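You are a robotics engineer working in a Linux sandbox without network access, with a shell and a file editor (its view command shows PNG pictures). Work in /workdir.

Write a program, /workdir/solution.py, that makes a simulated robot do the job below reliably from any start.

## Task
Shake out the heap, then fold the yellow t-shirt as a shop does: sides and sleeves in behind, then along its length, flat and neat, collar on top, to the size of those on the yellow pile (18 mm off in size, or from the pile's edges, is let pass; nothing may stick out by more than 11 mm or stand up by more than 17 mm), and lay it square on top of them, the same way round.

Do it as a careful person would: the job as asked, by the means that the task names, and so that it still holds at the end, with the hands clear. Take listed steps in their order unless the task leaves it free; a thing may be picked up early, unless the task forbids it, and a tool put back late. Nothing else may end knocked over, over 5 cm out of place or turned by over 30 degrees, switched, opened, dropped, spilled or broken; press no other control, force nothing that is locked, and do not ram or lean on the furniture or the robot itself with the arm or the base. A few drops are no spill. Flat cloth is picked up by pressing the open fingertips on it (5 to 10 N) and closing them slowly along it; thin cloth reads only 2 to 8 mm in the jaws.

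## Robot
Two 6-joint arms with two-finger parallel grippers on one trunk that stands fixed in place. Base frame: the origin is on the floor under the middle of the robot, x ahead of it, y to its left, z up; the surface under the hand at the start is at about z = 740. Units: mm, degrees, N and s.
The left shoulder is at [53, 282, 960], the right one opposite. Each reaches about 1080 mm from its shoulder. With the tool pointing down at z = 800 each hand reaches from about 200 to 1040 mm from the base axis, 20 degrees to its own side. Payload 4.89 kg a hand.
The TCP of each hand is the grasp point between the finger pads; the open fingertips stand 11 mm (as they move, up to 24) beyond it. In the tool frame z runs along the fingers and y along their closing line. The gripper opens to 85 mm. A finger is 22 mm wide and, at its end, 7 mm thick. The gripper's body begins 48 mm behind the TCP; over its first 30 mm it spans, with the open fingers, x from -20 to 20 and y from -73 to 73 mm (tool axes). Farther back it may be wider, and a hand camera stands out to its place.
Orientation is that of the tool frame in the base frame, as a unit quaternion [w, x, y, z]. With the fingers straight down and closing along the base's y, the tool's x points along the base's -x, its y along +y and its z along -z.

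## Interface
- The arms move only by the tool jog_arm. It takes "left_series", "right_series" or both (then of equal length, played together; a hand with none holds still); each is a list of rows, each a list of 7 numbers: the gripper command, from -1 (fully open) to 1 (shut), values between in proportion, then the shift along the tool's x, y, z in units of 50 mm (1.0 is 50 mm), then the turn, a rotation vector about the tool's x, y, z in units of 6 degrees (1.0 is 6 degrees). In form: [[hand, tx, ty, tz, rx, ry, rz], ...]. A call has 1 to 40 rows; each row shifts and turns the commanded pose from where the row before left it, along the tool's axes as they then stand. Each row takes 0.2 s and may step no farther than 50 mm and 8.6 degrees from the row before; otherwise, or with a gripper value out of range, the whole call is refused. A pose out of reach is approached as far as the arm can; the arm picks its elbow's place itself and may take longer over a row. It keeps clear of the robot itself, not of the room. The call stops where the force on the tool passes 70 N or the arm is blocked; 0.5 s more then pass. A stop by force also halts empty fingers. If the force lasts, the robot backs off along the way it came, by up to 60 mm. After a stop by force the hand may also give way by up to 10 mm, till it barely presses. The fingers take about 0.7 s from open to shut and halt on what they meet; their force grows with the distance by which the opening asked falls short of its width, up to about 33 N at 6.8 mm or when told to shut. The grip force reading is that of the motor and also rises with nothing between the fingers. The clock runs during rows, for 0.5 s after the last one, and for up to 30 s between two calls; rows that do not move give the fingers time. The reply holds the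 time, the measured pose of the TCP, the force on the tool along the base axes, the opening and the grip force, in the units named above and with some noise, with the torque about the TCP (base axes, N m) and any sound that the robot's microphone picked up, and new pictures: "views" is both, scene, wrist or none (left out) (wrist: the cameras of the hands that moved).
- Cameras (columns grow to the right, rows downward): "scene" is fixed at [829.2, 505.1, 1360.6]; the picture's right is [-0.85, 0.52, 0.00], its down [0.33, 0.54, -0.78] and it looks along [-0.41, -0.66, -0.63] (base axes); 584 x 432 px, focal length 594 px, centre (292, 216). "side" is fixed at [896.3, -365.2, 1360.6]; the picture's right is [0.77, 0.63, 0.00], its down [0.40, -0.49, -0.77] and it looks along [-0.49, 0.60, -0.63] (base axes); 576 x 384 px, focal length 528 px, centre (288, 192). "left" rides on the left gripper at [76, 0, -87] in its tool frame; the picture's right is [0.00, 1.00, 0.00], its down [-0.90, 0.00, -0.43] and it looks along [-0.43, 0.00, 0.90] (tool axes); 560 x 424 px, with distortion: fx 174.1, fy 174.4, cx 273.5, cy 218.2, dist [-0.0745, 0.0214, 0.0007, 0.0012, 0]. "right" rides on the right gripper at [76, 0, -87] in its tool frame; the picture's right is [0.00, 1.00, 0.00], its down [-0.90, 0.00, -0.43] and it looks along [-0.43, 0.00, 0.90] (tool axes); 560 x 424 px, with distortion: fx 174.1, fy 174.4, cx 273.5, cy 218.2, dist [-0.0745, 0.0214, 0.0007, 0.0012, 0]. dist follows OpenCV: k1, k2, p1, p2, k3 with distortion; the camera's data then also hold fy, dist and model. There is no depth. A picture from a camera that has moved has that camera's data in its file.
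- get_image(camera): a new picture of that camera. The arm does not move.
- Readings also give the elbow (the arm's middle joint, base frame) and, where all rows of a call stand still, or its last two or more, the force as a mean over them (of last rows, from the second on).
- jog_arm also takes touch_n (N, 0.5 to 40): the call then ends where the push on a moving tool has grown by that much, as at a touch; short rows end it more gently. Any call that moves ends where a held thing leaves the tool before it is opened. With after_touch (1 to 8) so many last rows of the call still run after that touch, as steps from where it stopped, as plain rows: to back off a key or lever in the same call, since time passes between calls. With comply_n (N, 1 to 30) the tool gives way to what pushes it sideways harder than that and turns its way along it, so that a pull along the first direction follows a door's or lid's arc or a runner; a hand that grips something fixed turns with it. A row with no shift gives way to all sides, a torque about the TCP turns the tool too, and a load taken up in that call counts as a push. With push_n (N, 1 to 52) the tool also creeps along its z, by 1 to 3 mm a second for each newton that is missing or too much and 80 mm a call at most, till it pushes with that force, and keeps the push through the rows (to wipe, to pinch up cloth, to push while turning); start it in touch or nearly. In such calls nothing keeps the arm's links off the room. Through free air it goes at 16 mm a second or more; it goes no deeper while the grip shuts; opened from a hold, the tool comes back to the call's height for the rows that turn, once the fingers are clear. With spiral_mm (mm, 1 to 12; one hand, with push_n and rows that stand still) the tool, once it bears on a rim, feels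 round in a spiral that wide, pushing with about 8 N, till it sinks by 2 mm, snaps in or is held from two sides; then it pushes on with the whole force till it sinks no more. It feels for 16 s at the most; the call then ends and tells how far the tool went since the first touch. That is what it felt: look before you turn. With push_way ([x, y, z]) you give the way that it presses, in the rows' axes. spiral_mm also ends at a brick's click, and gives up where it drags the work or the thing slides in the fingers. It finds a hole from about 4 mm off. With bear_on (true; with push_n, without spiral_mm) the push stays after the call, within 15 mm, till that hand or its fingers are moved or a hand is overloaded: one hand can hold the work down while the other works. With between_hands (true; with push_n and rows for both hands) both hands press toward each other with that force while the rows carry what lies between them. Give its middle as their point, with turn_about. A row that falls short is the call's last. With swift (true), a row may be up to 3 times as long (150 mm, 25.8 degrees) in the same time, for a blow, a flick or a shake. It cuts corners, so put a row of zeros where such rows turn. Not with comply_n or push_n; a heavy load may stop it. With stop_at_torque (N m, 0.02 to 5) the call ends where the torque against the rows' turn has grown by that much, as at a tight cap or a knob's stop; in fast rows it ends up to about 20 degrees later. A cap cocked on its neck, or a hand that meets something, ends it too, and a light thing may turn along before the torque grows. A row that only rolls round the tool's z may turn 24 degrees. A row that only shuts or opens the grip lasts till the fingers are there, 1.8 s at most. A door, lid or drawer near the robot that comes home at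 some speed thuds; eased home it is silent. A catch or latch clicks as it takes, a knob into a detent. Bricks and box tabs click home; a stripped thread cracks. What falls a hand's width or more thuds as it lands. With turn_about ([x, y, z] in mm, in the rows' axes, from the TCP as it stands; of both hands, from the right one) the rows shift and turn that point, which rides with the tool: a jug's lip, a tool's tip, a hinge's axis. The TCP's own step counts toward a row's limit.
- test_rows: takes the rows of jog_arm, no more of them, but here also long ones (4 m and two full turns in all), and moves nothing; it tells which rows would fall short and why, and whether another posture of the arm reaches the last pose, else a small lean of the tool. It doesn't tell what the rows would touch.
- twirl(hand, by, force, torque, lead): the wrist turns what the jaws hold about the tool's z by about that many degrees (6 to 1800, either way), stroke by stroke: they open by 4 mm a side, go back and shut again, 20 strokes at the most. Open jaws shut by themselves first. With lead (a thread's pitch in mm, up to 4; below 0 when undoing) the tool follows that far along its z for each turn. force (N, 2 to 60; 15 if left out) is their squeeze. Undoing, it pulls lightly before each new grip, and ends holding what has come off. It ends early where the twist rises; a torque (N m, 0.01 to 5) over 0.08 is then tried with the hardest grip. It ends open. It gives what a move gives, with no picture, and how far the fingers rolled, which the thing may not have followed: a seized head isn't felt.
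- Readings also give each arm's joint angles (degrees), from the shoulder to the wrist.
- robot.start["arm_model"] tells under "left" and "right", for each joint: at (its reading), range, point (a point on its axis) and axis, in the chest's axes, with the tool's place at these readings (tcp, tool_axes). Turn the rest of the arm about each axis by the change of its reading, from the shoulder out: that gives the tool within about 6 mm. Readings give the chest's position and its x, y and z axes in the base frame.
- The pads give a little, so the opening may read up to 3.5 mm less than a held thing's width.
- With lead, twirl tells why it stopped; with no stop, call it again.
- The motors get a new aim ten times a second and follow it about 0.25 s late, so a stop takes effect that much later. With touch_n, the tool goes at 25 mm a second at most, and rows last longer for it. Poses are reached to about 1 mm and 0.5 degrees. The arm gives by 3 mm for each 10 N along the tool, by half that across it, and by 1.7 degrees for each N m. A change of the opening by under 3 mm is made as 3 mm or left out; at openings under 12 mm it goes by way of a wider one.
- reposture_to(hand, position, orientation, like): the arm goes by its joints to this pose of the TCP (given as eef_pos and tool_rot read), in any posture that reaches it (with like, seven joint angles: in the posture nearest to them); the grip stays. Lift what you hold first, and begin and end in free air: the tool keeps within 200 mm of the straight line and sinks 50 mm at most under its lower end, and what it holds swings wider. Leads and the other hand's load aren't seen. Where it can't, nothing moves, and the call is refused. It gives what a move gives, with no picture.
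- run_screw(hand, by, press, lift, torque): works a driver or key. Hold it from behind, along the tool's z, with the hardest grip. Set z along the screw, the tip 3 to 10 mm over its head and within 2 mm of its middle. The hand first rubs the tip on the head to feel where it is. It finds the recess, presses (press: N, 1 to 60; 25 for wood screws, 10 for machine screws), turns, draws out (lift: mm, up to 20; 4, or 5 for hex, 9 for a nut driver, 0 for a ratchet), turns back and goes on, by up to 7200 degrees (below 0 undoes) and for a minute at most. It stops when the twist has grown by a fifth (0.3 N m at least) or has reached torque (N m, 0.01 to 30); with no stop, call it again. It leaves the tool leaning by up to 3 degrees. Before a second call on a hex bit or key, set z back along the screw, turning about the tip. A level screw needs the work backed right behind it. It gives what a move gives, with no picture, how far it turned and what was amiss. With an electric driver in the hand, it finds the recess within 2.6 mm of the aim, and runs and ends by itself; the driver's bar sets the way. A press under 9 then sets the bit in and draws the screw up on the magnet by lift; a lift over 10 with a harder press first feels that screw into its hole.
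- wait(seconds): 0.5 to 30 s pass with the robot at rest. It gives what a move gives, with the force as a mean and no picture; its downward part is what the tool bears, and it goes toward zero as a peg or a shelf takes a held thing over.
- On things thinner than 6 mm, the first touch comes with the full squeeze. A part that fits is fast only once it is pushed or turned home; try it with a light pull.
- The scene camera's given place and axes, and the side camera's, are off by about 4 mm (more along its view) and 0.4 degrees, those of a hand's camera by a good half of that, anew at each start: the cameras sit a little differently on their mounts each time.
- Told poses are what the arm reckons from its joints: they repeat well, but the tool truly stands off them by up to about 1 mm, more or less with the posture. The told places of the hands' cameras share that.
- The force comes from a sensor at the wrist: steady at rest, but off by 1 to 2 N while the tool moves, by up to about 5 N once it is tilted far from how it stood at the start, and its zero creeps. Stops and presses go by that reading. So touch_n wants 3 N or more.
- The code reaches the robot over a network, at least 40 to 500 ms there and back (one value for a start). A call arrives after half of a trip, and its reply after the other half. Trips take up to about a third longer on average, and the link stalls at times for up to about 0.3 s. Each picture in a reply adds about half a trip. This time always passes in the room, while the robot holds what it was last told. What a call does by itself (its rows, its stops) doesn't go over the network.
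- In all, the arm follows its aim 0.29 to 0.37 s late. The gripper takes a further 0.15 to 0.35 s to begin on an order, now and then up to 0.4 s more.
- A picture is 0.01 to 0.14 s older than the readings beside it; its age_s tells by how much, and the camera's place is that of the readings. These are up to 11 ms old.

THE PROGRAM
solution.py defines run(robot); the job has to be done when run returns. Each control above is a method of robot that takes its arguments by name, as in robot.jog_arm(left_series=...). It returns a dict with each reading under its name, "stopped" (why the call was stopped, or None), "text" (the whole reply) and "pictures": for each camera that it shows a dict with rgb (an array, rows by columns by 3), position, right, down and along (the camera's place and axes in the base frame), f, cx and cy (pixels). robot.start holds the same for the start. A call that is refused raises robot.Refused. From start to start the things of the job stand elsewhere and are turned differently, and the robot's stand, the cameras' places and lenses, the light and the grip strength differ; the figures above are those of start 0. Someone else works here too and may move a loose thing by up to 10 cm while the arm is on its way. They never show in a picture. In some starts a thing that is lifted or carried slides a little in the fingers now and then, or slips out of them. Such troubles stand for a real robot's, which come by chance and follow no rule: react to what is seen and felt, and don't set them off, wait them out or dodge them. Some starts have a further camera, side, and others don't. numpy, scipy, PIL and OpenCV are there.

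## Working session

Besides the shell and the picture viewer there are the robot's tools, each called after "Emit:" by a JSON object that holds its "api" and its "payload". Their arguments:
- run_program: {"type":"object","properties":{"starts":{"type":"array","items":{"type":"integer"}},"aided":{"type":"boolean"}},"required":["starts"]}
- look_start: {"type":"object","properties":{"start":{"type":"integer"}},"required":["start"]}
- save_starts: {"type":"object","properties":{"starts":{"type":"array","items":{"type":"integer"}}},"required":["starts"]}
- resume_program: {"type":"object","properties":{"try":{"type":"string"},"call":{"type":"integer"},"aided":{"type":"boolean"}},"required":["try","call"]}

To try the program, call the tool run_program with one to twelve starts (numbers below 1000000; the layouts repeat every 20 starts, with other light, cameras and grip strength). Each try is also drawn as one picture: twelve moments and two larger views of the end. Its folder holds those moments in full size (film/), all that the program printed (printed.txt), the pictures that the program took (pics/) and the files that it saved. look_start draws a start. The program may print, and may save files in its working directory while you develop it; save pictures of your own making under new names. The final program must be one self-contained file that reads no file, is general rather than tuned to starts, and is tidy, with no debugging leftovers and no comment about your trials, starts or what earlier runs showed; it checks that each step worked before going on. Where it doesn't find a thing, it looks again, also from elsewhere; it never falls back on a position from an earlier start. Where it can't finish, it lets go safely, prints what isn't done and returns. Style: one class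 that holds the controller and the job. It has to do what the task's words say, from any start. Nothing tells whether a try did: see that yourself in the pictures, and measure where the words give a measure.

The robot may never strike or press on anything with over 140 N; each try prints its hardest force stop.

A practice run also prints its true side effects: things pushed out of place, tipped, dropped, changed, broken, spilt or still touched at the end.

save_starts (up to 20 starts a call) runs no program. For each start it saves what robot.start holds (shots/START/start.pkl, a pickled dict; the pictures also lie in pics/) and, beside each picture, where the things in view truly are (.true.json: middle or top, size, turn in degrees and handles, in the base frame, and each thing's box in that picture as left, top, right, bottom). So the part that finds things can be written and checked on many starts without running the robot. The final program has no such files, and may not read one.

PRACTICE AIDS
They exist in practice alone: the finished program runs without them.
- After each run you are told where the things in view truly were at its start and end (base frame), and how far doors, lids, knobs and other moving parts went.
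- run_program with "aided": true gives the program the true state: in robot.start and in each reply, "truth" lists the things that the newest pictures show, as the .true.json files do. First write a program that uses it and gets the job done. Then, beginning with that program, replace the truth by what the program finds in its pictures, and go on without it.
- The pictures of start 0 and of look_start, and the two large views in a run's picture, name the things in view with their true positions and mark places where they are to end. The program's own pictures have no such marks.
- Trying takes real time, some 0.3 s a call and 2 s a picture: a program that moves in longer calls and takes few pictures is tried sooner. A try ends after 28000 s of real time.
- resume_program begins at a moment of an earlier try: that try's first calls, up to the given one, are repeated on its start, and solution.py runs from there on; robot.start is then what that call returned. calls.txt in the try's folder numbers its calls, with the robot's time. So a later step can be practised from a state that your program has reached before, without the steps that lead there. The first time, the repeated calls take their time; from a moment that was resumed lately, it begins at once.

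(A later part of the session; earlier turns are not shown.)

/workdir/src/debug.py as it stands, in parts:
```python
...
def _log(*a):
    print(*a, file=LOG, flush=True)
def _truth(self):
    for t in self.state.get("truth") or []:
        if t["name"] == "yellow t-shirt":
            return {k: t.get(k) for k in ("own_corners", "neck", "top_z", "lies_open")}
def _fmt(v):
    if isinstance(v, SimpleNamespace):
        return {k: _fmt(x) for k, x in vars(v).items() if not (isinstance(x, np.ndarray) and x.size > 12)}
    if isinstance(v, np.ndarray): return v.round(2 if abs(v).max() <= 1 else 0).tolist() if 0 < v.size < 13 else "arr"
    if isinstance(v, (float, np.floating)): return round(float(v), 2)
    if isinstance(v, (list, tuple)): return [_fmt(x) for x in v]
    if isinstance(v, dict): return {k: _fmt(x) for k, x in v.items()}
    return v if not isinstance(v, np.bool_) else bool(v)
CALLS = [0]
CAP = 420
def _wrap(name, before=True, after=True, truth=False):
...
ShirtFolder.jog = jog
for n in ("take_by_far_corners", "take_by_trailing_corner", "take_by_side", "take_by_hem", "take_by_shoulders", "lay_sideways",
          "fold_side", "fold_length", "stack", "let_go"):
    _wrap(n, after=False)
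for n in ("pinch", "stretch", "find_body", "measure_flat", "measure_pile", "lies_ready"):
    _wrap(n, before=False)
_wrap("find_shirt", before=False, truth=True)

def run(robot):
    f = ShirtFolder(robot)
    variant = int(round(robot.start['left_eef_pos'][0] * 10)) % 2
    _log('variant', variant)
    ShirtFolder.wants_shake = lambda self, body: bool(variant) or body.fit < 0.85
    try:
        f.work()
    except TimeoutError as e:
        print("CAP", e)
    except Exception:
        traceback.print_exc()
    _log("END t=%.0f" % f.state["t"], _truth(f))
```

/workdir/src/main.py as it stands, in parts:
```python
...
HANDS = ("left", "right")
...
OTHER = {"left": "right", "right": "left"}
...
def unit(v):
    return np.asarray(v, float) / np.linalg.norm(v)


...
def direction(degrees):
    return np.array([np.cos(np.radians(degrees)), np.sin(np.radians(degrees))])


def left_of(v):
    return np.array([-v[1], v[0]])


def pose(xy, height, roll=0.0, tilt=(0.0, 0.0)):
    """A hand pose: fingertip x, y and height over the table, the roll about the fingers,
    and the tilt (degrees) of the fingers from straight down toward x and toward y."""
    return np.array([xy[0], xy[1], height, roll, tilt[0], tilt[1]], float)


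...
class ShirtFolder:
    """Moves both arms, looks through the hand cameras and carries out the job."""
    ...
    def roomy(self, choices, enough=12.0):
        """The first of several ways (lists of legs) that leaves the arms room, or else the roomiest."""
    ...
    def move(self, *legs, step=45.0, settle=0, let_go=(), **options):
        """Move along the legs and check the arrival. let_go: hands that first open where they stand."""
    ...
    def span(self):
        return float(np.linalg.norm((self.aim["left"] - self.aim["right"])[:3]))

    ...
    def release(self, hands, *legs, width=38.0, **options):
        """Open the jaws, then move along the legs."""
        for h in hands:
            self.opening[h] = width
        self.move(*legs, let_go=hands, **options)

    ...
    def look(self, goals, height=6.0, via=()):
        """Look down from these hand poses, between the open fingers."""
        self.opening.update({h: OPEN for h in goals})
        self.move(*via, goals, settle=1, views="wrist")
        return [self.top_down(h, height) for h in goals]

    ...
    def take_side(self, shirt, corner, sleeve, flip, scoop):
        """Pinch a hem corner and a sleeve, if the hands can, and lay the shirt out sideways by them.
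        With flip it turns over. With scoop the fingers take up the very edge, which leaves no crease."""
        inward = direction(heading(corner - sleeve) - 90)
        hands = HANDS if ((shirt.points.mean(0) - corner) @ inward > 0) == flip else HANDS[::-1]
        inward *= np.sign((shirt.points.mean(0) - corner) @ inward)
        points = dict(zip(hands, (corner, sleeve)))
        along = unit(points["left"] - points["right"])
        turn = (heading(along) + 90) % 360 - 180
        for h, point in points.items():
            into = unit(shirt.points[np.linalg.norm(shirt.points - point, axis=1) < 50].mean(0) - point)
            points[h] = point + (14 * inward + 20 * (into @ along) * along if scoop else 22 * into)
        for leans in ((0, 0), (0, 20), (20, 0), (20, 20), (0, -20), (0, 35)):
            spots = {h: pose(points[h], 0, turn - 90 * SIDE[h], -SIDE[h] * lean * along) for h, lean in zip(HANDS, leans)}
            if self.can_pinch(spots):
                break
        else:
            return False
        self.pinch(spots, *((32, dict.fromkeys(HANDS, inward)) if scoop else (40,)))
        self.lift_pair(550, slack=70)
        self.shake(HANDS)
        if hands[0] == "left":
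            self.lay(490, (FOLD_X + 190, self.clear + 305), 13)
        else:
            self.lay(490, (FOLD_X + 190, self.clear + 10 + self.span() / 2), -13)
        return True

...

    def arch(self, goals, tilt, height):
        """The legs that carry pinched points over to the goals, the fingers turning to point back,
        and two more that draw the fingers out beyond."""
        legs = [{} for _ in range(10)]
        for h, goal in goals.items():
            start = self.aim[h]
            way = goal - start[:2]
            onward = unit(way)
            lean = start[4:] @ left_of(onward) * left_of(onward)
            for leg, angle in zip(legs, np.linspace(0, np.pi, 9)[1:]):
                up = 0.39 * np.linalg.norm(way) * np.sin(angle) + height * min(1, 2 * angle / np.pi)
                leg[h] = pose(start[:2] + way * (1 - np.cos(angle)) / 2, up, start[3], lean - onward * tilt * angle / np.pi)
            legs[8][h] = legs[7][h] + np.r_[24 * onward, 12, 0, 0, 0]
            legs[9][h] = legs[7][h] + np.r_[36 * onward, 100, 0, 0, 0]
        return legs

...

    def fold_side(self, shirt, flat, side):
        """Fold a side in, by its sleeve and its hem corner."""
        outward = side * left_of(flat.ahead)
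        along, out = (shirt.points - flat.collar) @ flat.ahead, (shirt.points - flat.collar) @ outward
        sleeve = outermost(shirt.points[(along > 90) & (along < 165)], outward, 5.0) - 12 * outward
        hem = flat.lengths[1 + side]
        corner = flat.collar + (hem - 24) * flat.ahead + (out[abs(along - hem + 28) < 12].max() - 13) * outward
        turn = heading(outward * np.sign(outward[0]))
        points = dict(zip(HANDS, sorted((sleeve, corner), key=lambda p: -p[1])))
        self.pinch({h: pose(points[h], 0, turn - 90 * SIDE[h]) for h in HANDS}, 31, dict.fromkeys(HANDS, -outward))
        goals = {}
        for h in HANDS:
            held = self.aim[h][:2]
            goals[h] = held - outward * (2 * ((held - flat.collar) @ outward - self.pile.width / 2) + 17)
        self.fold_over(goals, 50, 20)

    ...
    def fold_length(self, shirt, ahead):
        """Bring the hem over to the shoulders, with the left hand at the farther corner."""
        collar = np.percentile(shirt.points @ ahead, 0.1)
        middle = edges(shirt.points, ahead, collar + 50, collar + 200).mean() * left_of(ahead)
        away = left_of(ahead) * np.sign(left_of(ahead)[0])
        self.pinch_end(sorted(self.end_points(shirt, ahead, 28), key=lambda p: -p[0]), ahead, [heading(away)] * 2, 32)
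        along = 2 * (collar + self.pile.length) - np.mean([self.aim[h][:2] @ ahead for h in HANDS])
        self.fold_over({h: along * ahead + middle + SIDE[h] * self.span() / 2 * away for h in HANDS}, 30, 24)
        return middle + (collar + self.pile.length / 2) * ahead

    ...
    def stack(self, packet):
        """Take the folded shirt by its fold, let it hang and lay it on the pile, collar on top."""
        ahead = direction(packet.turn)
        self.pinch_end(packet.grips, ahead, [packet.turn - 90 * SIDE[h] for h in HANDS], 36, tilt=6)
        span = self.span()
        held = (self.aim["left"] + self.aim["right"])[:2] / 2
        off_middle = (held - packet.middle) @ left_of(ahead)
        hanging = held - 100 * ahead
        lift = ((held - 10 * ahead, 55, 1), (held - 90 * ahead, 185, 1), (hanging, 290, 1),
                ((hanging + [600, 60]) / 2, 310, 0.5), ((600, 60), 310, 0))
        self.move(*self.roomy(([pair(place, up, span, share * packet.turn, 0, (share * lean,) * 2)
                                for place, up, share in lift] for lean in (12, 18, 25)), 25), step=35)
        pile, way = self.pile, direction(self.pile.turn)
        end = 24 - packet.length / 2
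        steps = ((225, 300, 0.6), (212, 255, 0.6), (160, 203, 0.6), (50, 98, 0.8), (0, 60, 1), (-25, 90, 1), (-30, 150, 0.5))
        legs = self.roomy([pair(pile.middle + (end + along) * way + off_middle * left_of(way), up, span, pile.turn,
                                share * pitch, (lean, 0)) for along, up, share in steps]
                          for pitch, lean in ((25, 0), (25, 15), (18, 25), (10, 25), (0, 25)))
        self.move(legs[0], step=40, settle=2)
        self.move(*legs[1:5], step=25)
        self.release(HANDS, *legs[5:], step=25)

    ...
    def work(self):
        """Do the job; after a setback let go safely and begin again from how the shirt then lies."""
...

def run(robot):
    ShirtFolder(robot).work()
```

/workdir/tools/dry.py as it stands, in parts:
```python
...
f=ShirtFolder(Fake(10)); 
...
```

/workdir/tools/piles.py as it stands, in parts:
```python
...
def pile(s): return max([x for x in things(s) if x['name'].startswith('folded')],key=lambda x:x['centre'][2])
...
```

```bash
cd /workdir && python3 - <<'EOF'
s=open('src/main.py').read()
def between(a,b): return s[s.index(a):s.index(b)]
def swap(a,b,new):
    global s
    s=s.replace(between(a,b),new)
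swap('    def arch(self','    def fold_side(','''    def arch(self, goals, height, tilt, more_lean):
        """The legs that carry pinched points over to the goals, the fingers turning to point back,
        and two more that draw the fingers out beyond."""
        legs = [{} for _ in range(10)]
        for h, goal in goals.items():
            start = self.aim[h]
            way = goal - start[:2]
            onward = unit(way)
            lean = start[4:] @ left_of(onward) * left_of(onward)
            swing = more_lean * unit(goals[OTHER[h]] - goal) - tilt * onward
            for leg, angle in zip(legs, np.linspace(0, np.pi, 9)[1:]):
                up = 0.39 * np.linalg.norm(way) * np.sin(angle) + height * min(1, 2 * angle / np.pi)
                leg[h] = pose(start[:2] + way * (1 - np.cos(angle)) / 2, up, start[3], lean + swing * angle / np.pi)
            legs[8][h] = legs[7][h] + np.r_[24 * onward, 12, 0, 0, 0]
            legs[9][h] = legs[7][h] + np.r_[36 * onward, 100, 0, 0, 0]
        return legs

    def fold_over(self, goals, height, tilt):
        """Carry the pinched edge over to the goals and let go."""
        legs = self.roomy((self.arch(goals, height, tilt - less, lean)
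                           for less, lean in ((0, 0), (0, 10), (15, 10), (30, 10), (40, 15))), 20)
        self.move(*legs[:8], step=35)
        self.release(HANDS, *legs[8:], width=26, step=30)

''')
s=s.replace("self.fold_over(goals, 50, 20)","self.fold_over(goals, 20, 50)").replace("for h in HANDS}, 30, 24)","for h in HANDS}, 24, 30)")
s=s.replace("self.clear + 10 + self.span() / 2), -13)","self.clear + 10 + self.span() / 2), -7)")
s=s.replace("for lean in (12, 18, 25)), 25), step=35)","for lean in (12, 18, 25, 32)), 22), step=35)")
open('src/main.py','w').write(s)
d=open('src/debug.py').read()
d=d.replace('("own_corners", "neck", "top_z", "lies_open")','("own_corners", "neck", "top_z", "lies_open", "corners")')
d=d.replace('''("take_by_far_corners", "take_by_trailing_corner", "take_by_side", "take_by_hem", "take_by_shoulders", "lay_sideways",
          "fold_side", "fold_length", "stack", "let_go")''','''("take_by_far_corners", "take_by_trailing_corner", "take_side", "fold_side", "fold_length", "stack", "let_go")''')
d=d.replace('"measure_pile", "lies_ready"):','"measure_pile", "lies_ready", "side_errors", "measure_packet"):')
d=d.replace('_wrap("find_shirt", before=False, truth=True)','_wrap("find_shirt", before=False, truth=True)\n_wrap("look_at_folded", before=False, truth=True)')
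d=d.replace("    ShirtFolder.wants_shake = lambda self, body: bool(variant) or body.fit < 0.85\n","")
d=d.replace("CAP = 420","CAP = 360")
d=d.replace('''    _log("END t=%.0f" % f.state["t"], _truth(f))''','''    _log("END t=%.0f" % f.state["t"], _truth(f))
    piles = [t for t in f.state.get("truth") or [] if t["name"].startswith("folded")]
    if piles: _log("PILE", max(piles, key=lambda t: t["centre"][2]))''')
d=d.replace('''        f.work()
''','''        f.work()
        _log("DONE t=%.0f" % f.state["t"], _truth(f))
        if _truth(f) and _truth(f)["top_z"] > 795 and f.state["t"] < CAP - 40: _pat(f)
''')
d=d.replace("def run(robot):",'''def _pat(f):
    way = direction(f.pile.turn)
    f.opening["right"] = 60
    roll = f.pile.turn
    for along, across in ((-100, 50), (-100, -50), (0, 0)):
        spot = f.pile.middle + along * way + across * left_of(way)
        f.move({"right": pose(spot, 105, roll)}, {"right": pose(spot, 75, roll)})
        f.move({"right": pose(spot, 45, roll)}, touch_n=6)
        _log("pat", along, across, _fmt(f.aim["right"][:3]))
        f.move({"right": pose(spot, 105, roll)})
    f.look({"right": pose(f.pile.middle + [-20, 0], 220)})
    _log("PATTED", _truth(f))

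def run(robot):''')
open('src/debug.py','w').write(d)
EOF
timeout 550 python3 tools/dry.py 2>&1 | cut -c1-170 | grep -E -B1 "room|ERR|!!|Error|####" | grep -v "s, cpu" | grep -v "^--"; cat src/main.py src/debug.py > solution.py; python3 -c "import ast;ast.parse(open('solution.py').read())"
```

```text
################ lane 185.0
#### fold (600, 410) -82
== stack 11
  room -2 {'left': [289.0, -294.0, 150.0, -74.0, 7.0, -24.0], 'right': [334.0, -450.0, 150.0, 106.0, 0.0, 0.0]}
#### fold (660, 410) -98
== length
  room 19 {'left': [678.0, -41.0, 24.0, -9.0, -16.0, 33.0], 'right': [519.0, -17.0, 24.0, -9.0, 29.0, 26.0]}
== stack 11
  room -2 {'left': [289.0, -293.0, 150.0, -74.0, 7.0, -24.0], 'right': [334.0, -450.0, 150.0, 106.0, 0.0, 0.0]}
#### fold (600, -80) 82
== length
  room 13 {'left': [741.0, 347.0, 24.0, -9.0, -20.0, 3.0], 'right': [582.0, 371.0, 24.0, -9.0, 20.0, -3.0]}
== stack 16
  room -2 {'left': [600.0, 141.0, 310.0, -90.0, 0.0, -0.0], 'right': [600.0, -21.0, 310.0, 90.0, 0.0, -0.0]}
== stack 11
  room -2 {'left': [600.0, 141.0, 310.0, -90.0, 0.0, -0.0], 'right': [600.0, -21.0, 310.0, 90.0, 0.0, -0.0]}
  room -2 {'left': [289.0, -293.0, 150.0, -74.0, 7.0, -24.0], 'right': [334.0, -450.0, 150.0, 106.0, 0.0, 0.0]}
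#### fold (660, -80) 98
== stack 11
  room -2 {'left': [289.0, -294.0, 150.0, -74.0, 7.0, -24.0], 'right': [334.0, -450.0, 150.0, 106.0, 0.0, 0.0]}
################ lane 230.0
#### fold (600, 482) -82
#### fold (660, 482) -98
#### fold (600, -8) 82
== length
  room 9 {'left': [741.0, 419.0, 24.0, -9.0, -23.0, 14.0], 'right': [583.0, 443.0, 24.0, -9.0, 26.0, 6.0]}
== stack 14
  room -1 {'left': [600.0, 141.0, 310.0, -90.0, 0.0, -0.0], 'right': [600.0, -21.0, 310.0, 90.0, 0.0, -0.0]}
#### fold (660, -8) 98
```

Emit:
{"api": "run_program", "payload": {"starts": [0,1,2,3,4,5,6,7,9,11,13,16], "aided": true}}

```text
start 0: the program ran to its end; ended at 361 s after 97 calls; force stops 0; side effects: free tee is still touched; picture: runs/020_start0/film.png
truly, at the start (base frame, mm): yellow t-shirt middle [477.0, 110.0, 775.0], its own corners (two of the hem, then the upper outer ends) [[396.0, 115.0, 742.0], [472.0, 133.0, 741.0], [494.0, 12.0, 741.0], [416.0, 183.0, 744.0]], the middle of its top edge [568.0, 57.0, 741.0], 17% lying open; folded yellow t-shirt middle [453.0, -319.0, 775.0], turned -102.0 degrees; folded yellow t-shirt middle [462.0, -322.0, 754.0], turned -104.0 degrees; t-shirt tray middle [458.0, -317.0, 746.0], turned -103.0 degrees
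truly, at the end (base frame, mm): yellow t-shirt middle [500.0, 197.0, 991.0], its own corners (two of the hem, then the upper outer ends) [[500.0, -53.0, 1128.0], [470.0, 179.0, 912.0], [499.0, 436.0, 1131.0], [494.0, 87.0, 774.0]], the middle of its top edge [481.0, 341.0, 900.0], 20% lying open
Setback: a move ended early (stopped in row 15 (right hand): the arm was blocked; the commanded pose is now the measured one).
Setback: the cloth slipped from the left hand.
CAP dev cap

start 1: the program ran to its end; ended at 362 s after 97 calls; force stops 0; side effects: free tee is still touched; picture: runs/020_start1/film.png
truly, at the start (base frame, mm): yellow t-shirt middle [477.0, 60.0, 775.0], its own corners (two of the hem, then the upper outer ends) [[396.0, 65.0, 742.0], [472.0, 83.0, 741.0], [494.0, -38.0, 741.0], [416.0, 133.0, 744.0]], the middle of its top edge [568.0, 7.0, 741.0], 17% lying open; folded yellow t-shirt middle [464.0, -292.0, 775.0], turned -114.0 degrees; folded yellow t-shirt middle [474.0, -288.0, 754.0], turned -116.0 degrees; t-shirt tray middle [470.0, -292.0, 746.0], turned -115.0 degrees
truly, at the end (base frame, mm): yellow t-shirt middle [504.0, 159.0, 1039.0], its own corners (two of the hem, then the upper outer ends) [[499.0, 449.0, 1119.0], [522.0, 311.0, 908.0], [510.0, -72.0, 1001.0], [545.0, 177.0, 861.0]], the middle of its top edge [507.0, -34.0, 1050.0], 17% lying open; folded yellow t-shirt middle [462.0, -279.0, 775.0], turned -112.0 degrees; folded yellow t-shirt middle [472.0, -276.0, 754.0], turned -115.0 degrees
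Setback: a move ended early (stopped in row 16 (right hand): the arm was blocked; the commanded pose is now the measured one).
Setback: a move ended early (stopped in row 17 (right hand): the arm was blocked; the commanded pose is now the measured one).
CAP dev cap

start 2: the program ran to its end; ended at 362 s after 92 calls; force stops 0; side effects: free tee is still touched; picture: runs/020_start2/film.png
truly, at the start (base frame, mm): yellow t-shirt middle [609.0, 140.0, 775.0], its own corners (two of the hem, then the upper outer ends) [[690.0, 135.0, 742.0], [614.0, 117.0, 741.0], [592.0, 238.0, 741.0], [670.0, 67.0, 744.0]], the middle of its top edge [518.0, 193.0, 741.0], 17% lying open; folded yellow t-shirt middle [607.0, -213.0, 775.0], turned -110.0 degrees; folded yellow t-shirt middle [617.0, -211.0, 754.0], turned -112.0 degrees; t-shirt tray middle [613.0, -212.0, 746.0], turned -111.0 degrees
truly, at the end (base frame, mm): yellow t-shirt middle [672.0, 230.0, 753.0], its own corners (two of the hem, then the upper outer ends) [[563.0, 438.0, 742.0], [706.0, 450.0, 746.0], [826.0, 118.0, 788.0], [460.0, 155.0, 750.0]], the middle of its top edge [706.0, 44.0, 742.0], 72% lying open; folded yellow t-shirt middle [617.0, -211.0, 754.0], turned -112.0 degrees; folded yellow t-shirt middle [607.0, -213.0, 775.0], turned -110.0 degrees; t-shirt tray middle [613.0, -212.0, 746.0], turned -111.0 degrees
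CAP dev cap

start 3: the program ran to its end; ended at 362 s after 100 calls; force stops 0; side effects: free tee is still touched; picture: runs/020_start3/film.png
truly, at the start (base frame, mm): yellow t-shirt middle [609.0, 40.0, 775.0], its own corners (two of the hem, then the upper outer ends) [[690.0, 36.0, 742.0], [614.0, 17.0, 741.0], [592.0, 138.0, 741.0], [670.0, -33.0, 744.0]], the middle of its top edge [518.0, 93.0, 741.0], 17% lying open; folded yellow t-shirt middle [592.0, -295.0, 775.0], turned -111.0 degrees; folded yellow t-shirt middle [602.0, -292.0, 754.0], turned -113.0 degrees; t-shirt tray middle [598.0, -294.0, 746.0], turned -112.0 degrees
truly, at the end (base frame, mm): yellow t-shirt middle [504.0, 208.0, 1111.0], its own corners (two of the hem, then the upper outer ends) [[508.0, 5.0, 1254.0], [517.0, 7.0, 1058.0], [580.0, 248.0, 895.0], [461.0, 320.0, 1257.0]], the middle of its top edge [581.0, 352.0, 1104.0], 20% lying open
Setback: the left hand pinched nothing.
CAP dev cap

start 4: the program ran to its end; ended at 361 s after 103 calls; force stops 0; side effects: none; picture: runs/020_start4/film.png
truly, at the start (base frame, mm): yellow t-shirt middle [577.0, 60.0, 775.0], its own corners (two of the hem, then the upper outer ends) [[496.0, 65.0, 742.0], [572.0, 83.0, 741.0], [594.0, -38.0, 741.0], [516.0, 133.0, 744.0]], the middle of its top edge [668.0, 7.0, 741.0], 17% lying open; folded yellow t-shirt middle [564.0, -412.0, 775.0], turned -83.0 degrees; folded yellow t-shirt middle [576.0, -403.0, 754.0], turned -86.0 degrees; t-shirt tray middle [569.0, -409.0, 746.0], turned -85.0 degrees
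truly, at the end (base frame, mm): yellow t-shirt middle [646.0, 121.0, 747.0], its own corners (two of the hem, then the upper outer ends) [[764.0, -114.0, 750.0], [615.0, -82.0, 742.0], [395.0, 152.0, 743.0], [799.0, 245.0, 765.0]], the middle of its top edge [619.0, 322.0, 742.0], 76% lying open
Setback: the left hand pinched nothing.
CAP dev cap

start 5: the program ran to its end; ended at 361 s after 90 calls; force stops 0; side effects: free tee is still touched; picture: runs/020_start5/film.png
truly, at the start (base frame, mm): yellow t-shirt middle [577.0, 160.0, 775.0], its own corners (two of the hem, then the upper outer ends) [[496.0, 165.0, 742.0], [572.0, 183.0, 741.0], [594.0, 62.0, 741.0], [516.0, 233.0, 744.0]], the middle of its top edge [668.0, 107.0, 741.0], 17% lying open; folded yellow t-shirt middle [536.0, -289.0, 775.0], turned -80.0 degrees; folded yellow t-shirt middle [547.0, -277.0, 754.0], turned -83.0 degrees; t-shirt tray middle [541.0, -286.0, 746.0], turned -82.0 degrees
truly, at the end (base frame, mm): yellow t-shirt middle [475.0, 127.0, 1112.0], its own corners (two of the hem, then the upper outer ends) [[524.0, 92.0, 863.0], [450.0, 97.0, 961.0], [402.0, 121.0, 1222.0], [405.0, 184.0, 1000.0]], the middle of its top edge [444.0, 137.0, 1279.0], 10% lying open
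Setback: the cloth slipped from the right hand.
CAP dev cap

start 6: the program ran to its end; ended at 364 s after 100 calls; force stops 0; side effects: free tee is still touched; picture: runs/020_start6/film.png
truly, at the start (base frame, mm): yellow t-shirt middle [577.0, 60.0, 775.0], its own corners (two of the hem, then the upper outer ends) [[496.0, 65.0, 742.0], [572.0, 83.0, 741.0], [594.0, -38.0, 741.0], [516.0, 133.0, 744.0]], the middle of its top edge [668.0, 7.0, 741.0], 17% lying open; folded yellow t-shirt middle [562.0, -319.0, 775.0], turned -69.0 degrees; folded yellow t-shirt middle [571.0, -308.0, 754.0], turned -71.0 degrees; t-shirt tray middle [566.0, -314.0, 746.0], turned -70.0 degrees
truly, at the end (base frame, mm): yellow t-shirt middle [639.0, 135.0, 747.0], its own corners (two of the hem, then the upper outer ends) [[530.0, -99.0, 742.0], [771.0, -95.0, 744.0], [825.0, 299.0, 745.0], [390.0, 165.0, 746.0]], the middle of its top edge [610.0, 336.0, 742.0], 83% lying open; folded yellow t-shirt middle [571.0, -308.0, 754.0], turned -71.0 degrees; t-shirt tray middle [566.0, -314.0, 746.0], turned -70.0 degrees; folded yellow t-shirt middle [562.0, -319.0, 775.0], turned -69.0 degrees
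CAP dev cap

start 7: the program ran to its end; ended at 320 s after 88 calls; force stops 0; side effects: none; picture: runs/020_start7/film.png
truly, at the start (base frame, mm): yellow t-shirt middle [509.0, 40.0, 775.0], its own corners (two of the hem, then the upper outer ends) [[590.0, 35.0, 742.0], [514.0, 17.0, 741.0], [492.0, 138.0, 741.0], [570.0, -33.0, 744.0]], the middle of its top edge [418.0, 93.0, 741.0], 17% lying open; folded yellow t-shirt middle [487.0, -304.0, 775.0], turned -105.0 degrees; folded yellow t-shirt middle [497.0, -305.0, 754.0], turned -108.0 degrees; t-shirt tray middle [493.0, -303.0, 746.0], turned -107.0 degrees
truly, at the end (base frame, mm): yellow t-shirt middle [477.0, -303.0, 799.0], its own corners (two of the hem, then the upper outer ends) [[578.0, -274.0, 787.0], [527.0, -403.0, 799.0], [525.0, -290.0, 790.0], [504.0, -344.0, 797.0]], the middle of its top edge [609.0, -336.0, 780.0], 29% lying open; folded yellow t-shirt middle [484.0, -303.0, 775.0], turned -105.0 degrees; folded yellow t-shirt middle [494.0, -304.0, 754.0], turned -108.0 degrees; t-shirt tray middle [493.0, -303.0, 746.0], turned -107.0 degrees

start 9: the program ran to its end; ended at 362 s after 93 calls; force stops 0; side effects: free tee is still touched; picture: runs/020_start9/film.png
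truly, at the start (base frame, mm): yellow t-shirt middle [527.0, 60.0, 775.0], its own corners (two of the hem, then the upper outer ends) [[446.0, 65.0, 742.0], [522.0, 83.0, 741.0], [544.0, -38.0, 741.0], [466.0, 133.0, 744.0]], the middle of its top edge [618.0, 7.0, 741.0], 17% lying open; folded yellow t-shirt middle [512.0, -320.0, 775.0], turned -102.0 degrees; folded yellow t-shirt middle [522.0, -323.0, 754.0], turned -104.0 degrees; t-shirt tray middle [518.0, -319.0, 746.0], turned -103.0 degrees
truly, at the end (base frame, mm): yellow t-shirt middle [646.0, 155.0, 746.0], its own corners (two of the hem, then the upper outer ends) [[561.0, -69.0, 742.0], [758.0, -51.0, 753.0], [851.0, 330.0, 754.0], [386.0, 151.0, 743.0]], the middle of its top edge [593.0, 342.0, 742.0], 84% lying open; folded yellow t-shirt middle [522.0, -323.0, 754.0], turned -104.0 degrees; t-shirt tray middle [518.0, -319.0, 746.0], turned -103.0 degrees; folded yellow t-shirt middle [512.0, -320.0, 775.0], turned -102.0 degrees
CAP dev cap

start 11: the program ran to its end; ended at 365 s after 103 calls; force stops 0; side effects: free tee is still touched; picture: runs/020_start11/film.png
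truly, at the start (base frame, mm): yellow t-shirt middle [459.0, 40.0, 775.0], its own corners (two of the hem, then the upper outer ends) [[540.0, 35.0, 742.0], [464.0, 17.0, 741.0], [442.0, 138.0, 741.0], [520.0, -33.0, 744.0]], the middle of its top edge [368.0, 93.0, 741.0], 17% lying open; folded yellow t-shirt middle [436.0, -336.0, 775.0], turned -74.0 degrees; folded yellow t-shirt middle [445.0, -323.0, 754.0], turned -77.0 degrees; t-shirt tray middle [440.0, -332.0, 746.0], turned -76.0 degrees
truly, at the end (base frame, mm): yellow t-shirt middle [634.0, 152.0, 747.0], its own corners (two of the hem, then the upper outer ends) [[753.0, -83.0, 745.0], [568.0, -51.0, 742.0], [388.0, 195.0, 742.0], [807.0, 260.0, 759.0]], the middle of its top edge [616.0, 351.0, 743.0], 79% lying open; folded yellow t-shirt middle [445.0, -323.0, 754.0], turned -77.0 degrees; t-shirt tray middle [440.0, -332.0, 746.0], turned -76.0 degrees; folded yellow t-shirt middle [436.0, -336.0, 775.0], turned -74.0 degrees
CAP dev cap

start 13: the program ran to its end; ended at 361 s after 95 calls; force stops 0; side effects: free tee is still touched; picture: runs/020_start13/film.png
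truly, at the start (base frame, mm): yellow t-shirt middle [559.0, 140.0, 775.0], its own corners (two of the hem, then the upper outer ends) [[640.0, 135.0, 742.0], [564.0, 117.0, 741.0], [542.0, 238.0, 741.0], [620.0, 67.0, 744.0]], the middle of its top edge [468.0, 193.0, 741.0], 17% lying open; folded yellow t-shirt middle [562.0, -200.0, 775.0], turned -98.0 degrees; folded yellow t-shirt middle [571.0, -204.0, 754.0], turned -101.0 degrees; t-shirt tray middle [567.0, -198.0, 746.0], turned -99.0 degrees
truly, at the end (base frame, mm): yellow t-shirt middle [503.0, 203.0, 1111.0], its own corners (two of the hem, then the upper outer ends) [[524.0, 376.0, 1219.0], [535.0, 376.0, 1096.0], [528.0, 172.0, 860.0], [474.0, 108.0, 1246.0]], the middle of its top edge [531.0, 37.0, 1098.0], 16% lying open
CAP dev cap

start 16: the program ran to its end; ended at 361 s after 99 calls; force stops 0; side effects: free tee is still touched; picture: runs/020_start16/film.png
truly, at the start (base frame, mm): yellow t-shirt middle [627.0, 60.0, 775.0], its own corners (two of the hem, then the upper outer ends) [[546.0, 65.0, 742.0], [622.0, 83.0, 741.0], [644.0, -38.0, 741.0], [566.0, 133.0, 744.0]], the middle of its top edge [718.0, 7.0, 741.0], 17% lying open; folded yellow t-shirt middle [598.0, -388.0, 775.0], turned -102.0 degrees; folded yellow t-shirt middle [608.0, -391.0, 754.0], turned -105.0 degrees; t-shirt tray middle [604.0, -387.0, 746.0], turned -103.0 degrees
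truly, at the end (base frame, mm): yellow t-shirt middle [703.0, 141.0, 753.0], its own corners (two of the hem, then the upper outer ends) [[790.0, -86.0, 747.0], [544.0, 12.0, 742.0], [738.0, 110.0, 751.0], [543.0, 202.0, 744.0]], the middle of its top edge [809.0, 294.0, 742.0], 48% lying open; folded yellow t-shirt middle [608.0, -391.0, 754.0], turned -105.0 degrees; t-shirt tray middle [604.0, -387.0, 746.0], turned -103.0 degrees; folded yellow t-shirt middle [598.0, -388.0, 775.0], turned -102.0 degrees
CAP dev cap
```

```bash
cd /workdir; cat > tools/steps.sh <<'EOF'
for r in "$@"; do echo "--$r $(grep -E "variant|> take|> fold|STOP|> let_go|> stack|> untuck|> mend|DONE" runs/$r/log.txt | sed -E "s/\[t=[0-9]+ c([0-9]+)\] > /\1:/; s/take_by_//; s/\[\[.*\]\]//; s/\[\]//; s/'//g; s/\{flip: (.)[a-z]+, scoop: (.)[a-z]+\}/\1\2/; s/(DONE t=[0-9]+).*/\1/" | cut -c1-110| tr -s ' \n' ' ')"; done
EOF
python3 tools/seq.py tmp/m.png 170 1 13 020_start{0,1,2,3,4,5}; python3 tools/seq.py tmp/m2.png 170 1 13 020_start{6,7,9,11,13,16}; bash tools/steps.sh 020_start{0,1,2,3,4,5,6,7,9,11,13,16}
```

```text
--020_start0 variant 0 6:far_corners 27:trailing_corner 27:take_side TF 36:take_side TF STOP c39 stopped in row 15 (right hand): the arm was blocked; the commanded pose is now the measured one [ 39:let_go 42:far_corners 63:trailing_corner 63:take_side TF 72:take_side TF 77:let_go 81:far_corners 
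--020_start1 variant 1 6:far_corners 28:trailing_corner 28:take_side TF 37:take_side TF STOP c40 stopped in row 16 (right hand): the arm was blocked; the commanded pose is now the measured one [ 40:let_go 43:far_corners 64:trailing_corner 64:take_side TF 73:take_side TT STOP c76 stopped in row 17 (right hand): the arm was blocked; the commanded pose is now the measured one [ 76:let_go 79:far_corners 
--020_start2 variant 0 6:far_corners 27:trailing_corner 27:take_side TF 36:take_side TT 45:take_side TT 53:take_side TT 61:take_side TT 69:take_side TF 77:take_side TF 85:take_side TF 
--020_start3 variant 0 6:far_corners 27:trailing_corner 27:take_side TF 36:take_side TT 44:take_side TT 52:take_side TT 60:take_side TT 68:take_side TT 76:take_side TT 78:let_go 80:take_side TT 88:take_side TT 96:take_side TF 
--020_start4 variant 0 6:far_corners 27:trailing_corner 27:take_side TF 35:take_side TF 43:take_side TT 45:let_go 47:take_side TT 55:take_side TT 63:take_side TT 71:take_side TT 79:take_side TT 87:take_side TT 95:take_side TF 103:take_side TF 
--020_start5 variant 0 6:far_corners 27:trailing_corner 27:take_side TF 36:take_side TT 45:take_side TF 54:take_side TT 63:take_side TF 72:take_side TF 76:let_go 80:far_corners 
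--020_start6 variant 0 6:far_corners 27:trailing_corner 27:take_side TF 36:take_side TT 45:take_side TF 54:take_side TT 62:take_side TT 70:take_side TT 78:take_side TF 86:take_side TF 94:take_side TT 
--020_start7 variant 0 6:far_corners 27:take_side TF 36:take_side TT 44:take_side TT 52:fold_side [1] 57:fold_side [-1] 62:fold_length 67:stack DONE t=299 
--020_start9 variant 0 6:far_corners 27:trailing_corner 27:take_side TF 35:take_side TT 44:take_side TT 52:take_side TT 60:take_side TT 68:take_side TT 76:take_side TF 84:take_side TF 92:take_side TF 
--020_start11 variant 1 6:far_corners 28:take_side TT 37:take_side TT 45:take_side TT 54:take_side TT 62:take_side TT 70:take_side TT 78:take_side TT 86:take_side TT 94:take_side TT 102:take_side TT 
--020_start13 variant 1 6:far_corners 27:trailing_corner 27:take_side TF 36:take_side TT 44:take_side TT 52:take_side TT 60:take_side TF 68:take_side TF 76:take_side TF 84:take_side TF 92:take_side TF 
--020_start16 variant 1 6:far_corners 27:trailing_corner 27:take_side TF 36:take_side TF 45:take_side TF 54:take_side TT 63:take_side TF 72:take_side TF 81:take_side TF 89:take_side TF 98:take_side TF 
```

View /workdir/tmp/m.png

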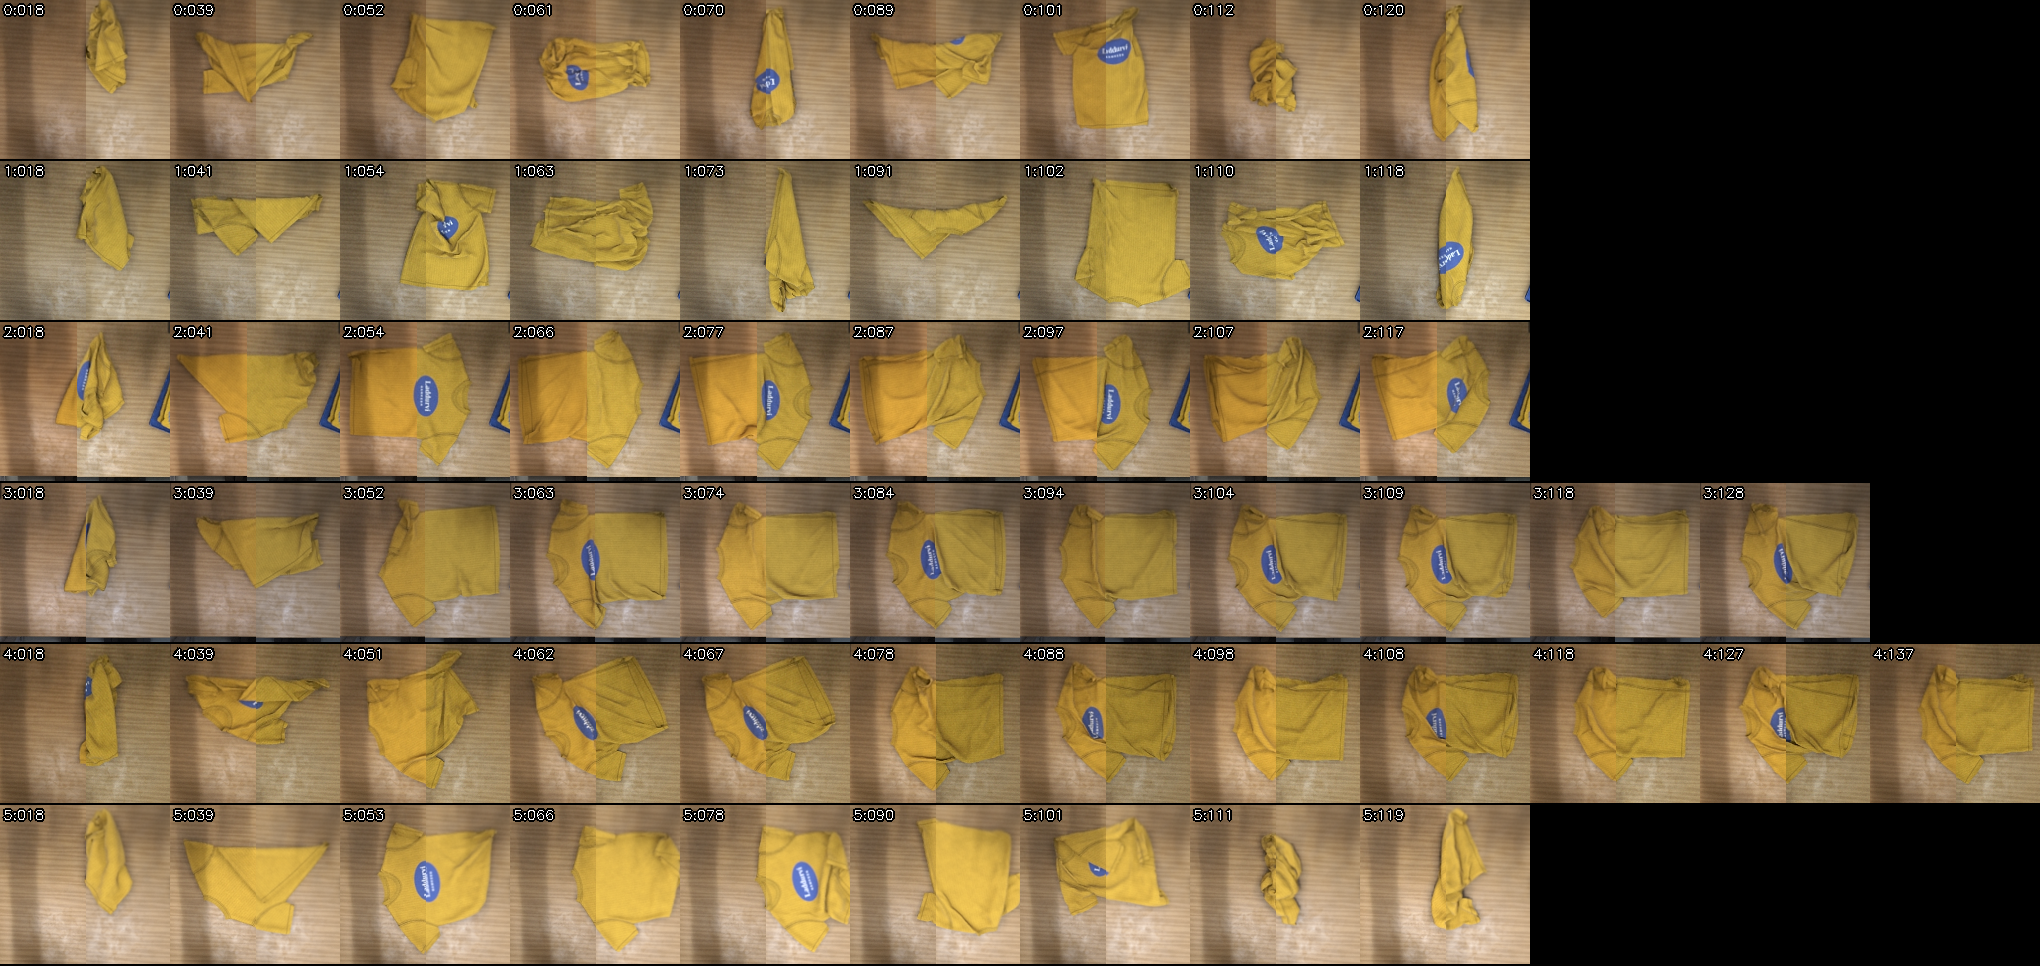

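View /workdir/tmp/m2.png

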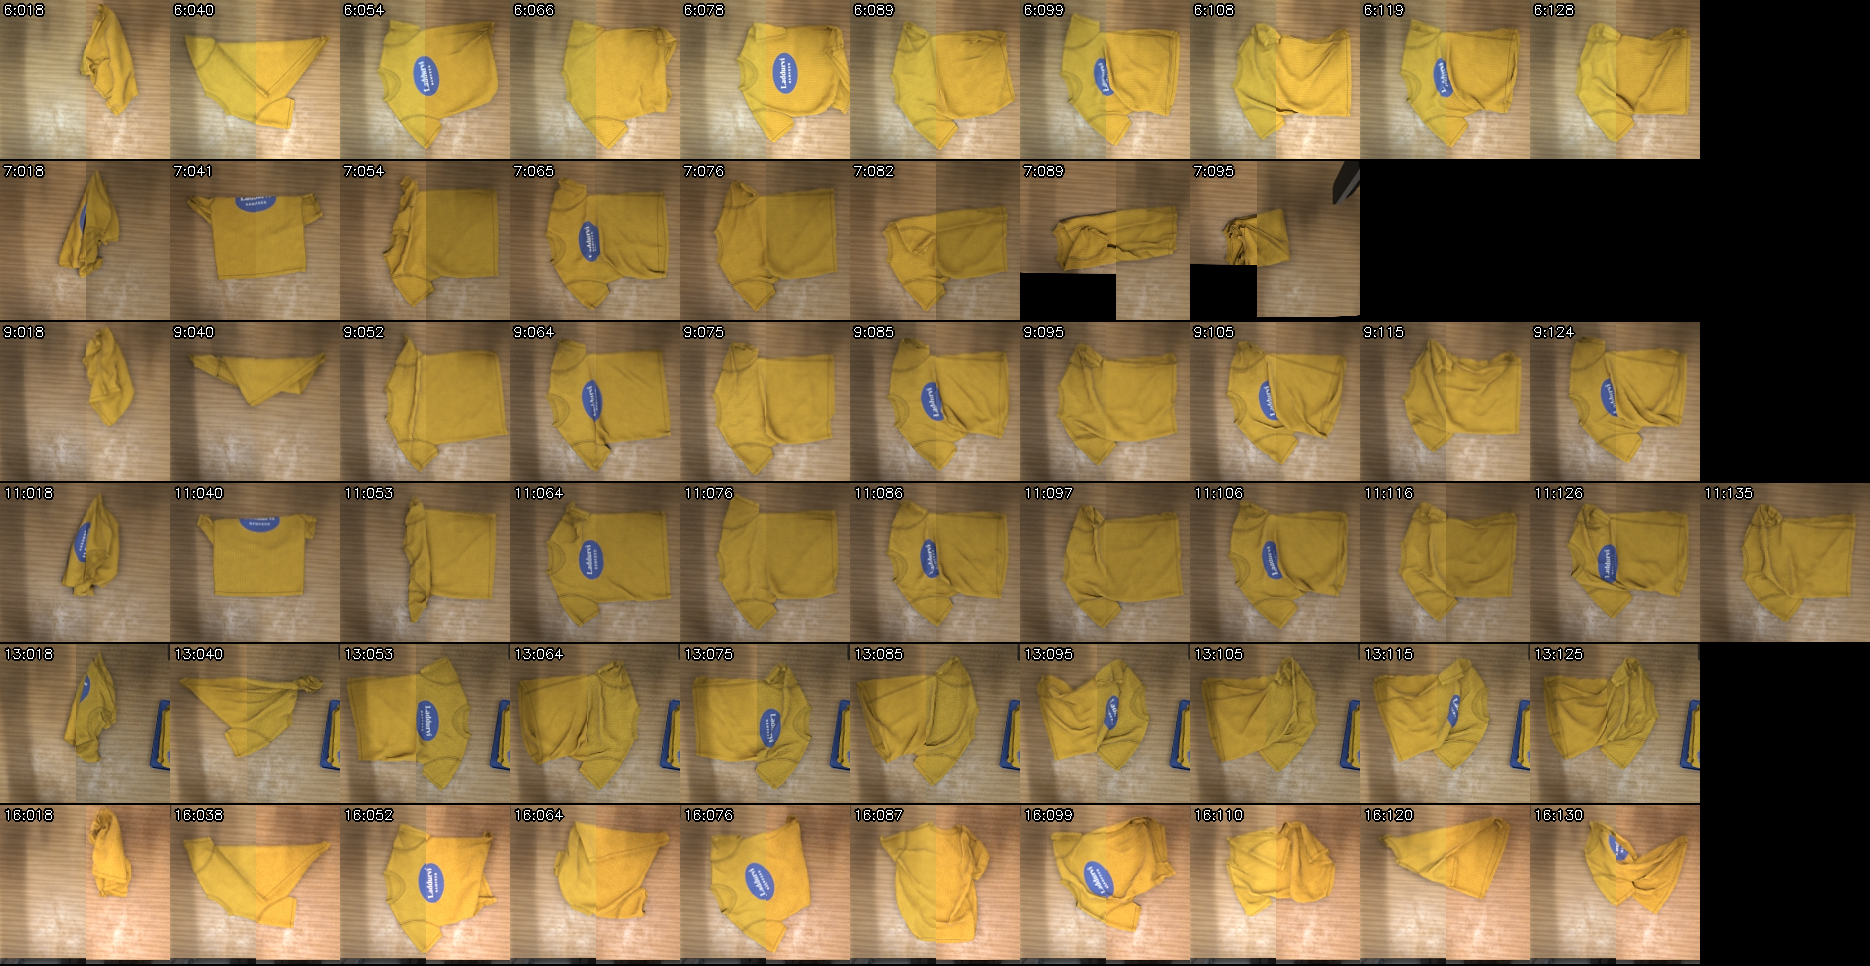

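```bash
cd /workdir && cat > tmp/spans.py <<'EOF'
import re,sys,numpy as np,ast
for r in sys.argv[1:]:
    out=[];cur=None
    for l in open(f'runs/{r}/log.txt'):
        m=re.search(r'c(\d+)\] < (pinch|stretch) None w (\S+) (\S+) aim (\[.*?\]) (\[.*?\])',l)
        if '> take_side' in l or '> take_by_side' in l or '> take_by_trailing' in l: cur=''
        if m and cur is not None:
            a,b=np.array(ast.literal_eval(m[5])),np.array(ast.literal_eval(m[6]))
            if m[2]=='pinch': cur=f'c{m[1]}:{np.linalg.norm(a-b):.0f}({m[3]},{m[4]})'
            else: out.append(cur+f'>{np.linalg.norm(a-b):.0f}'); cur=None
    print(r,' '.join(out))
EOF
python3 tmp/spans.py 019_start{8,10,11,13,14,15,19} 020_start{2,3,7,9,11,13}; grep STOP runs/020_start{0,1}/log.txt | cut -c1-250; grep -B3 STOP runs/020_start1/log.txt | cut -c1-200 | head -12; ls runs/020_start11/film runs/020_start9/film
```

```text
019_start8 c29:263(3.5,4.9)>309 c38:336(2.7,3.2)>380 c88:316(4.3,2.7)>333
019_start10 c30:344(6.3,2.2)>376
019_start11 c29:339(3.6,3.6)>368 c38:355(4.4,6.0)>375 c86:312(5.2,3.6)>356 c95:343(3.2,4.4)>363
019_start13 c29:286(5.0,3.3)>356 c37:338(5.6,7.3)>366
019_start14 c30:275(6.0,4.4)>324 c39:322(5.6,6.4)>392 c82:326(4.8,4.8)>376
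019_start15 c29:332(6.5,4.7)>356
019_start19 c29:337(6.5,3.6)>380 c76:311(5.5,6.7)>338 c85:319(3.1,6.5)>343
020_start2 c29:348(6.3,3.7)>374 c38:334(3.7,3.7)>386 c47:319(4.1,4.4)>390 c55:290(4.1,3.7)>360 c63:290(3.7,4.1)>360 c71:257(4.4,2.2)>328 c79:264(3.7,3.3)>334 c87:260(5.2,2.2)>330
020_start3 c29:311(6.5,3.1)>350 c38:328(4.8,3.6)>398 c46:287(4.1,3.1)>356 c54:325(2.9,4.1)>394 c62:281(2.4,2.9)>350 c70:317(2.9,4.3)>388 c82:265(2.4,4.3)>334 c90:310(3.1,3.6)>380 c98:228(1.9,4.8)>298
020_start7 c29:299(6.0,4.4)>329 c38:322(4.8,2.8)>392 c46:304(4.8,3.7)>374
020_start9 c29:277(6.9,4.3)>346 c37:351(3.6,4.0)>397 c46:307(3.3,3.3)>378 c54:312(4.3,4.0)>382 c62:274(2.3,3.6)>344 c70:317(4.0,2.3)>386 c78:243(2.0,3.3)>312 c86:320(2.6,4.3)>390
020_start11 c30:279(4.8,3.6)>310 c39:296(2.4,4.0)>366 c47:348(4.8,3.6)>379 c56:318(3.2,4.4)>388 c64:267(2.0,4.4)>336 c72:319(2.4,4.0)>390 c80:262(3.6,3.2)>332 c88:294(2.0,3.2)>364 c96:268(2.0,4.0)>338
020_start13 c29:336(2.3,3.3)>368 c38:326(2.3,2.6)>396 c46:267(4.0,2.3)>336 c54:314(2.3,4.0)>384 c62:222(2.6,2.6)>292 c70:258(3.6,2.0)>328 c78:258(3.3,2.6)>328 c86:252(6.3,2.6)>322
runs/020_start0/log.txt:   STOP c39 stopped in row 15 (right hand): the arm was blocked; the commanded pose is now the measured one [] [0.3, -0.2, -1.2] [0.3, -0.3, 0.2]
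runs/020_start1/log.txt:   STOP c40 stopped in row 16 (right hand): the arm was blocked; the commanded pose is now the measured one [] [0.3, -0.5, 0.1] [-0.2, 0.0, 0.6]
runs/020_start1/log.txt:   STOP c76 stopped in row 17 (right hand): the arm was blocked; the commanded pose is now the measured one [] [-0.2, -0.3, -0.1] [-0.6, -0.5, 0.4]
[t=122 c37] < lies_ready False 
[t=122 c37] > take_side [[449.0, -48.0], [797.0, -78.0]] {'flip': True, 'scoop': False}
[t=138 c39] < pinch None w 6.8 4.9 aim [463.0, -34.0, 3.0] [789.0, -58.0, 2.0] 
   STOP c40 stopped in row 16 (right hand): the arm was blocked; the commanded pose is now the measured one [] [0.3, -0.5, 0.1] [-0.2, 0.0, 0.6]
--
[t=265 c73] < lies_ready False 
[t=265 c73] > take_side [[813.0, -83.0], [474.0, -168.0]] {'flip': True, 'scoop': True}
[t=274 c75] < pinch None w 2.3 4.3 aim [475.0, -142.0, 13.0] [800.0, -57.0, 3.0] 
   STOP c76 stopped in row 17 (right hand): the arm was blocked; the commanded pose is now the measured one [] [-0.2, -0.3, -0.1] [-0.6, -0.5, 0.4]
runs/020_start11/film:
00_0s.png
01_26s.png
02_46s.png
03_81s.png
04_104s.png
05_126s.png
06_153s.png
07_183s.png
08_218s.png
09_275s.png
10_325s.png
11_365s.png

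runs/020_start9/film:
00_0s.png
01_24s.png
02_41s.png
03_62s.png
04_84s.png
05_114s.png
06_151s.png
07_182s.png
08_221s.png
09_264s.png
10_314s.png
11_362s.png
```

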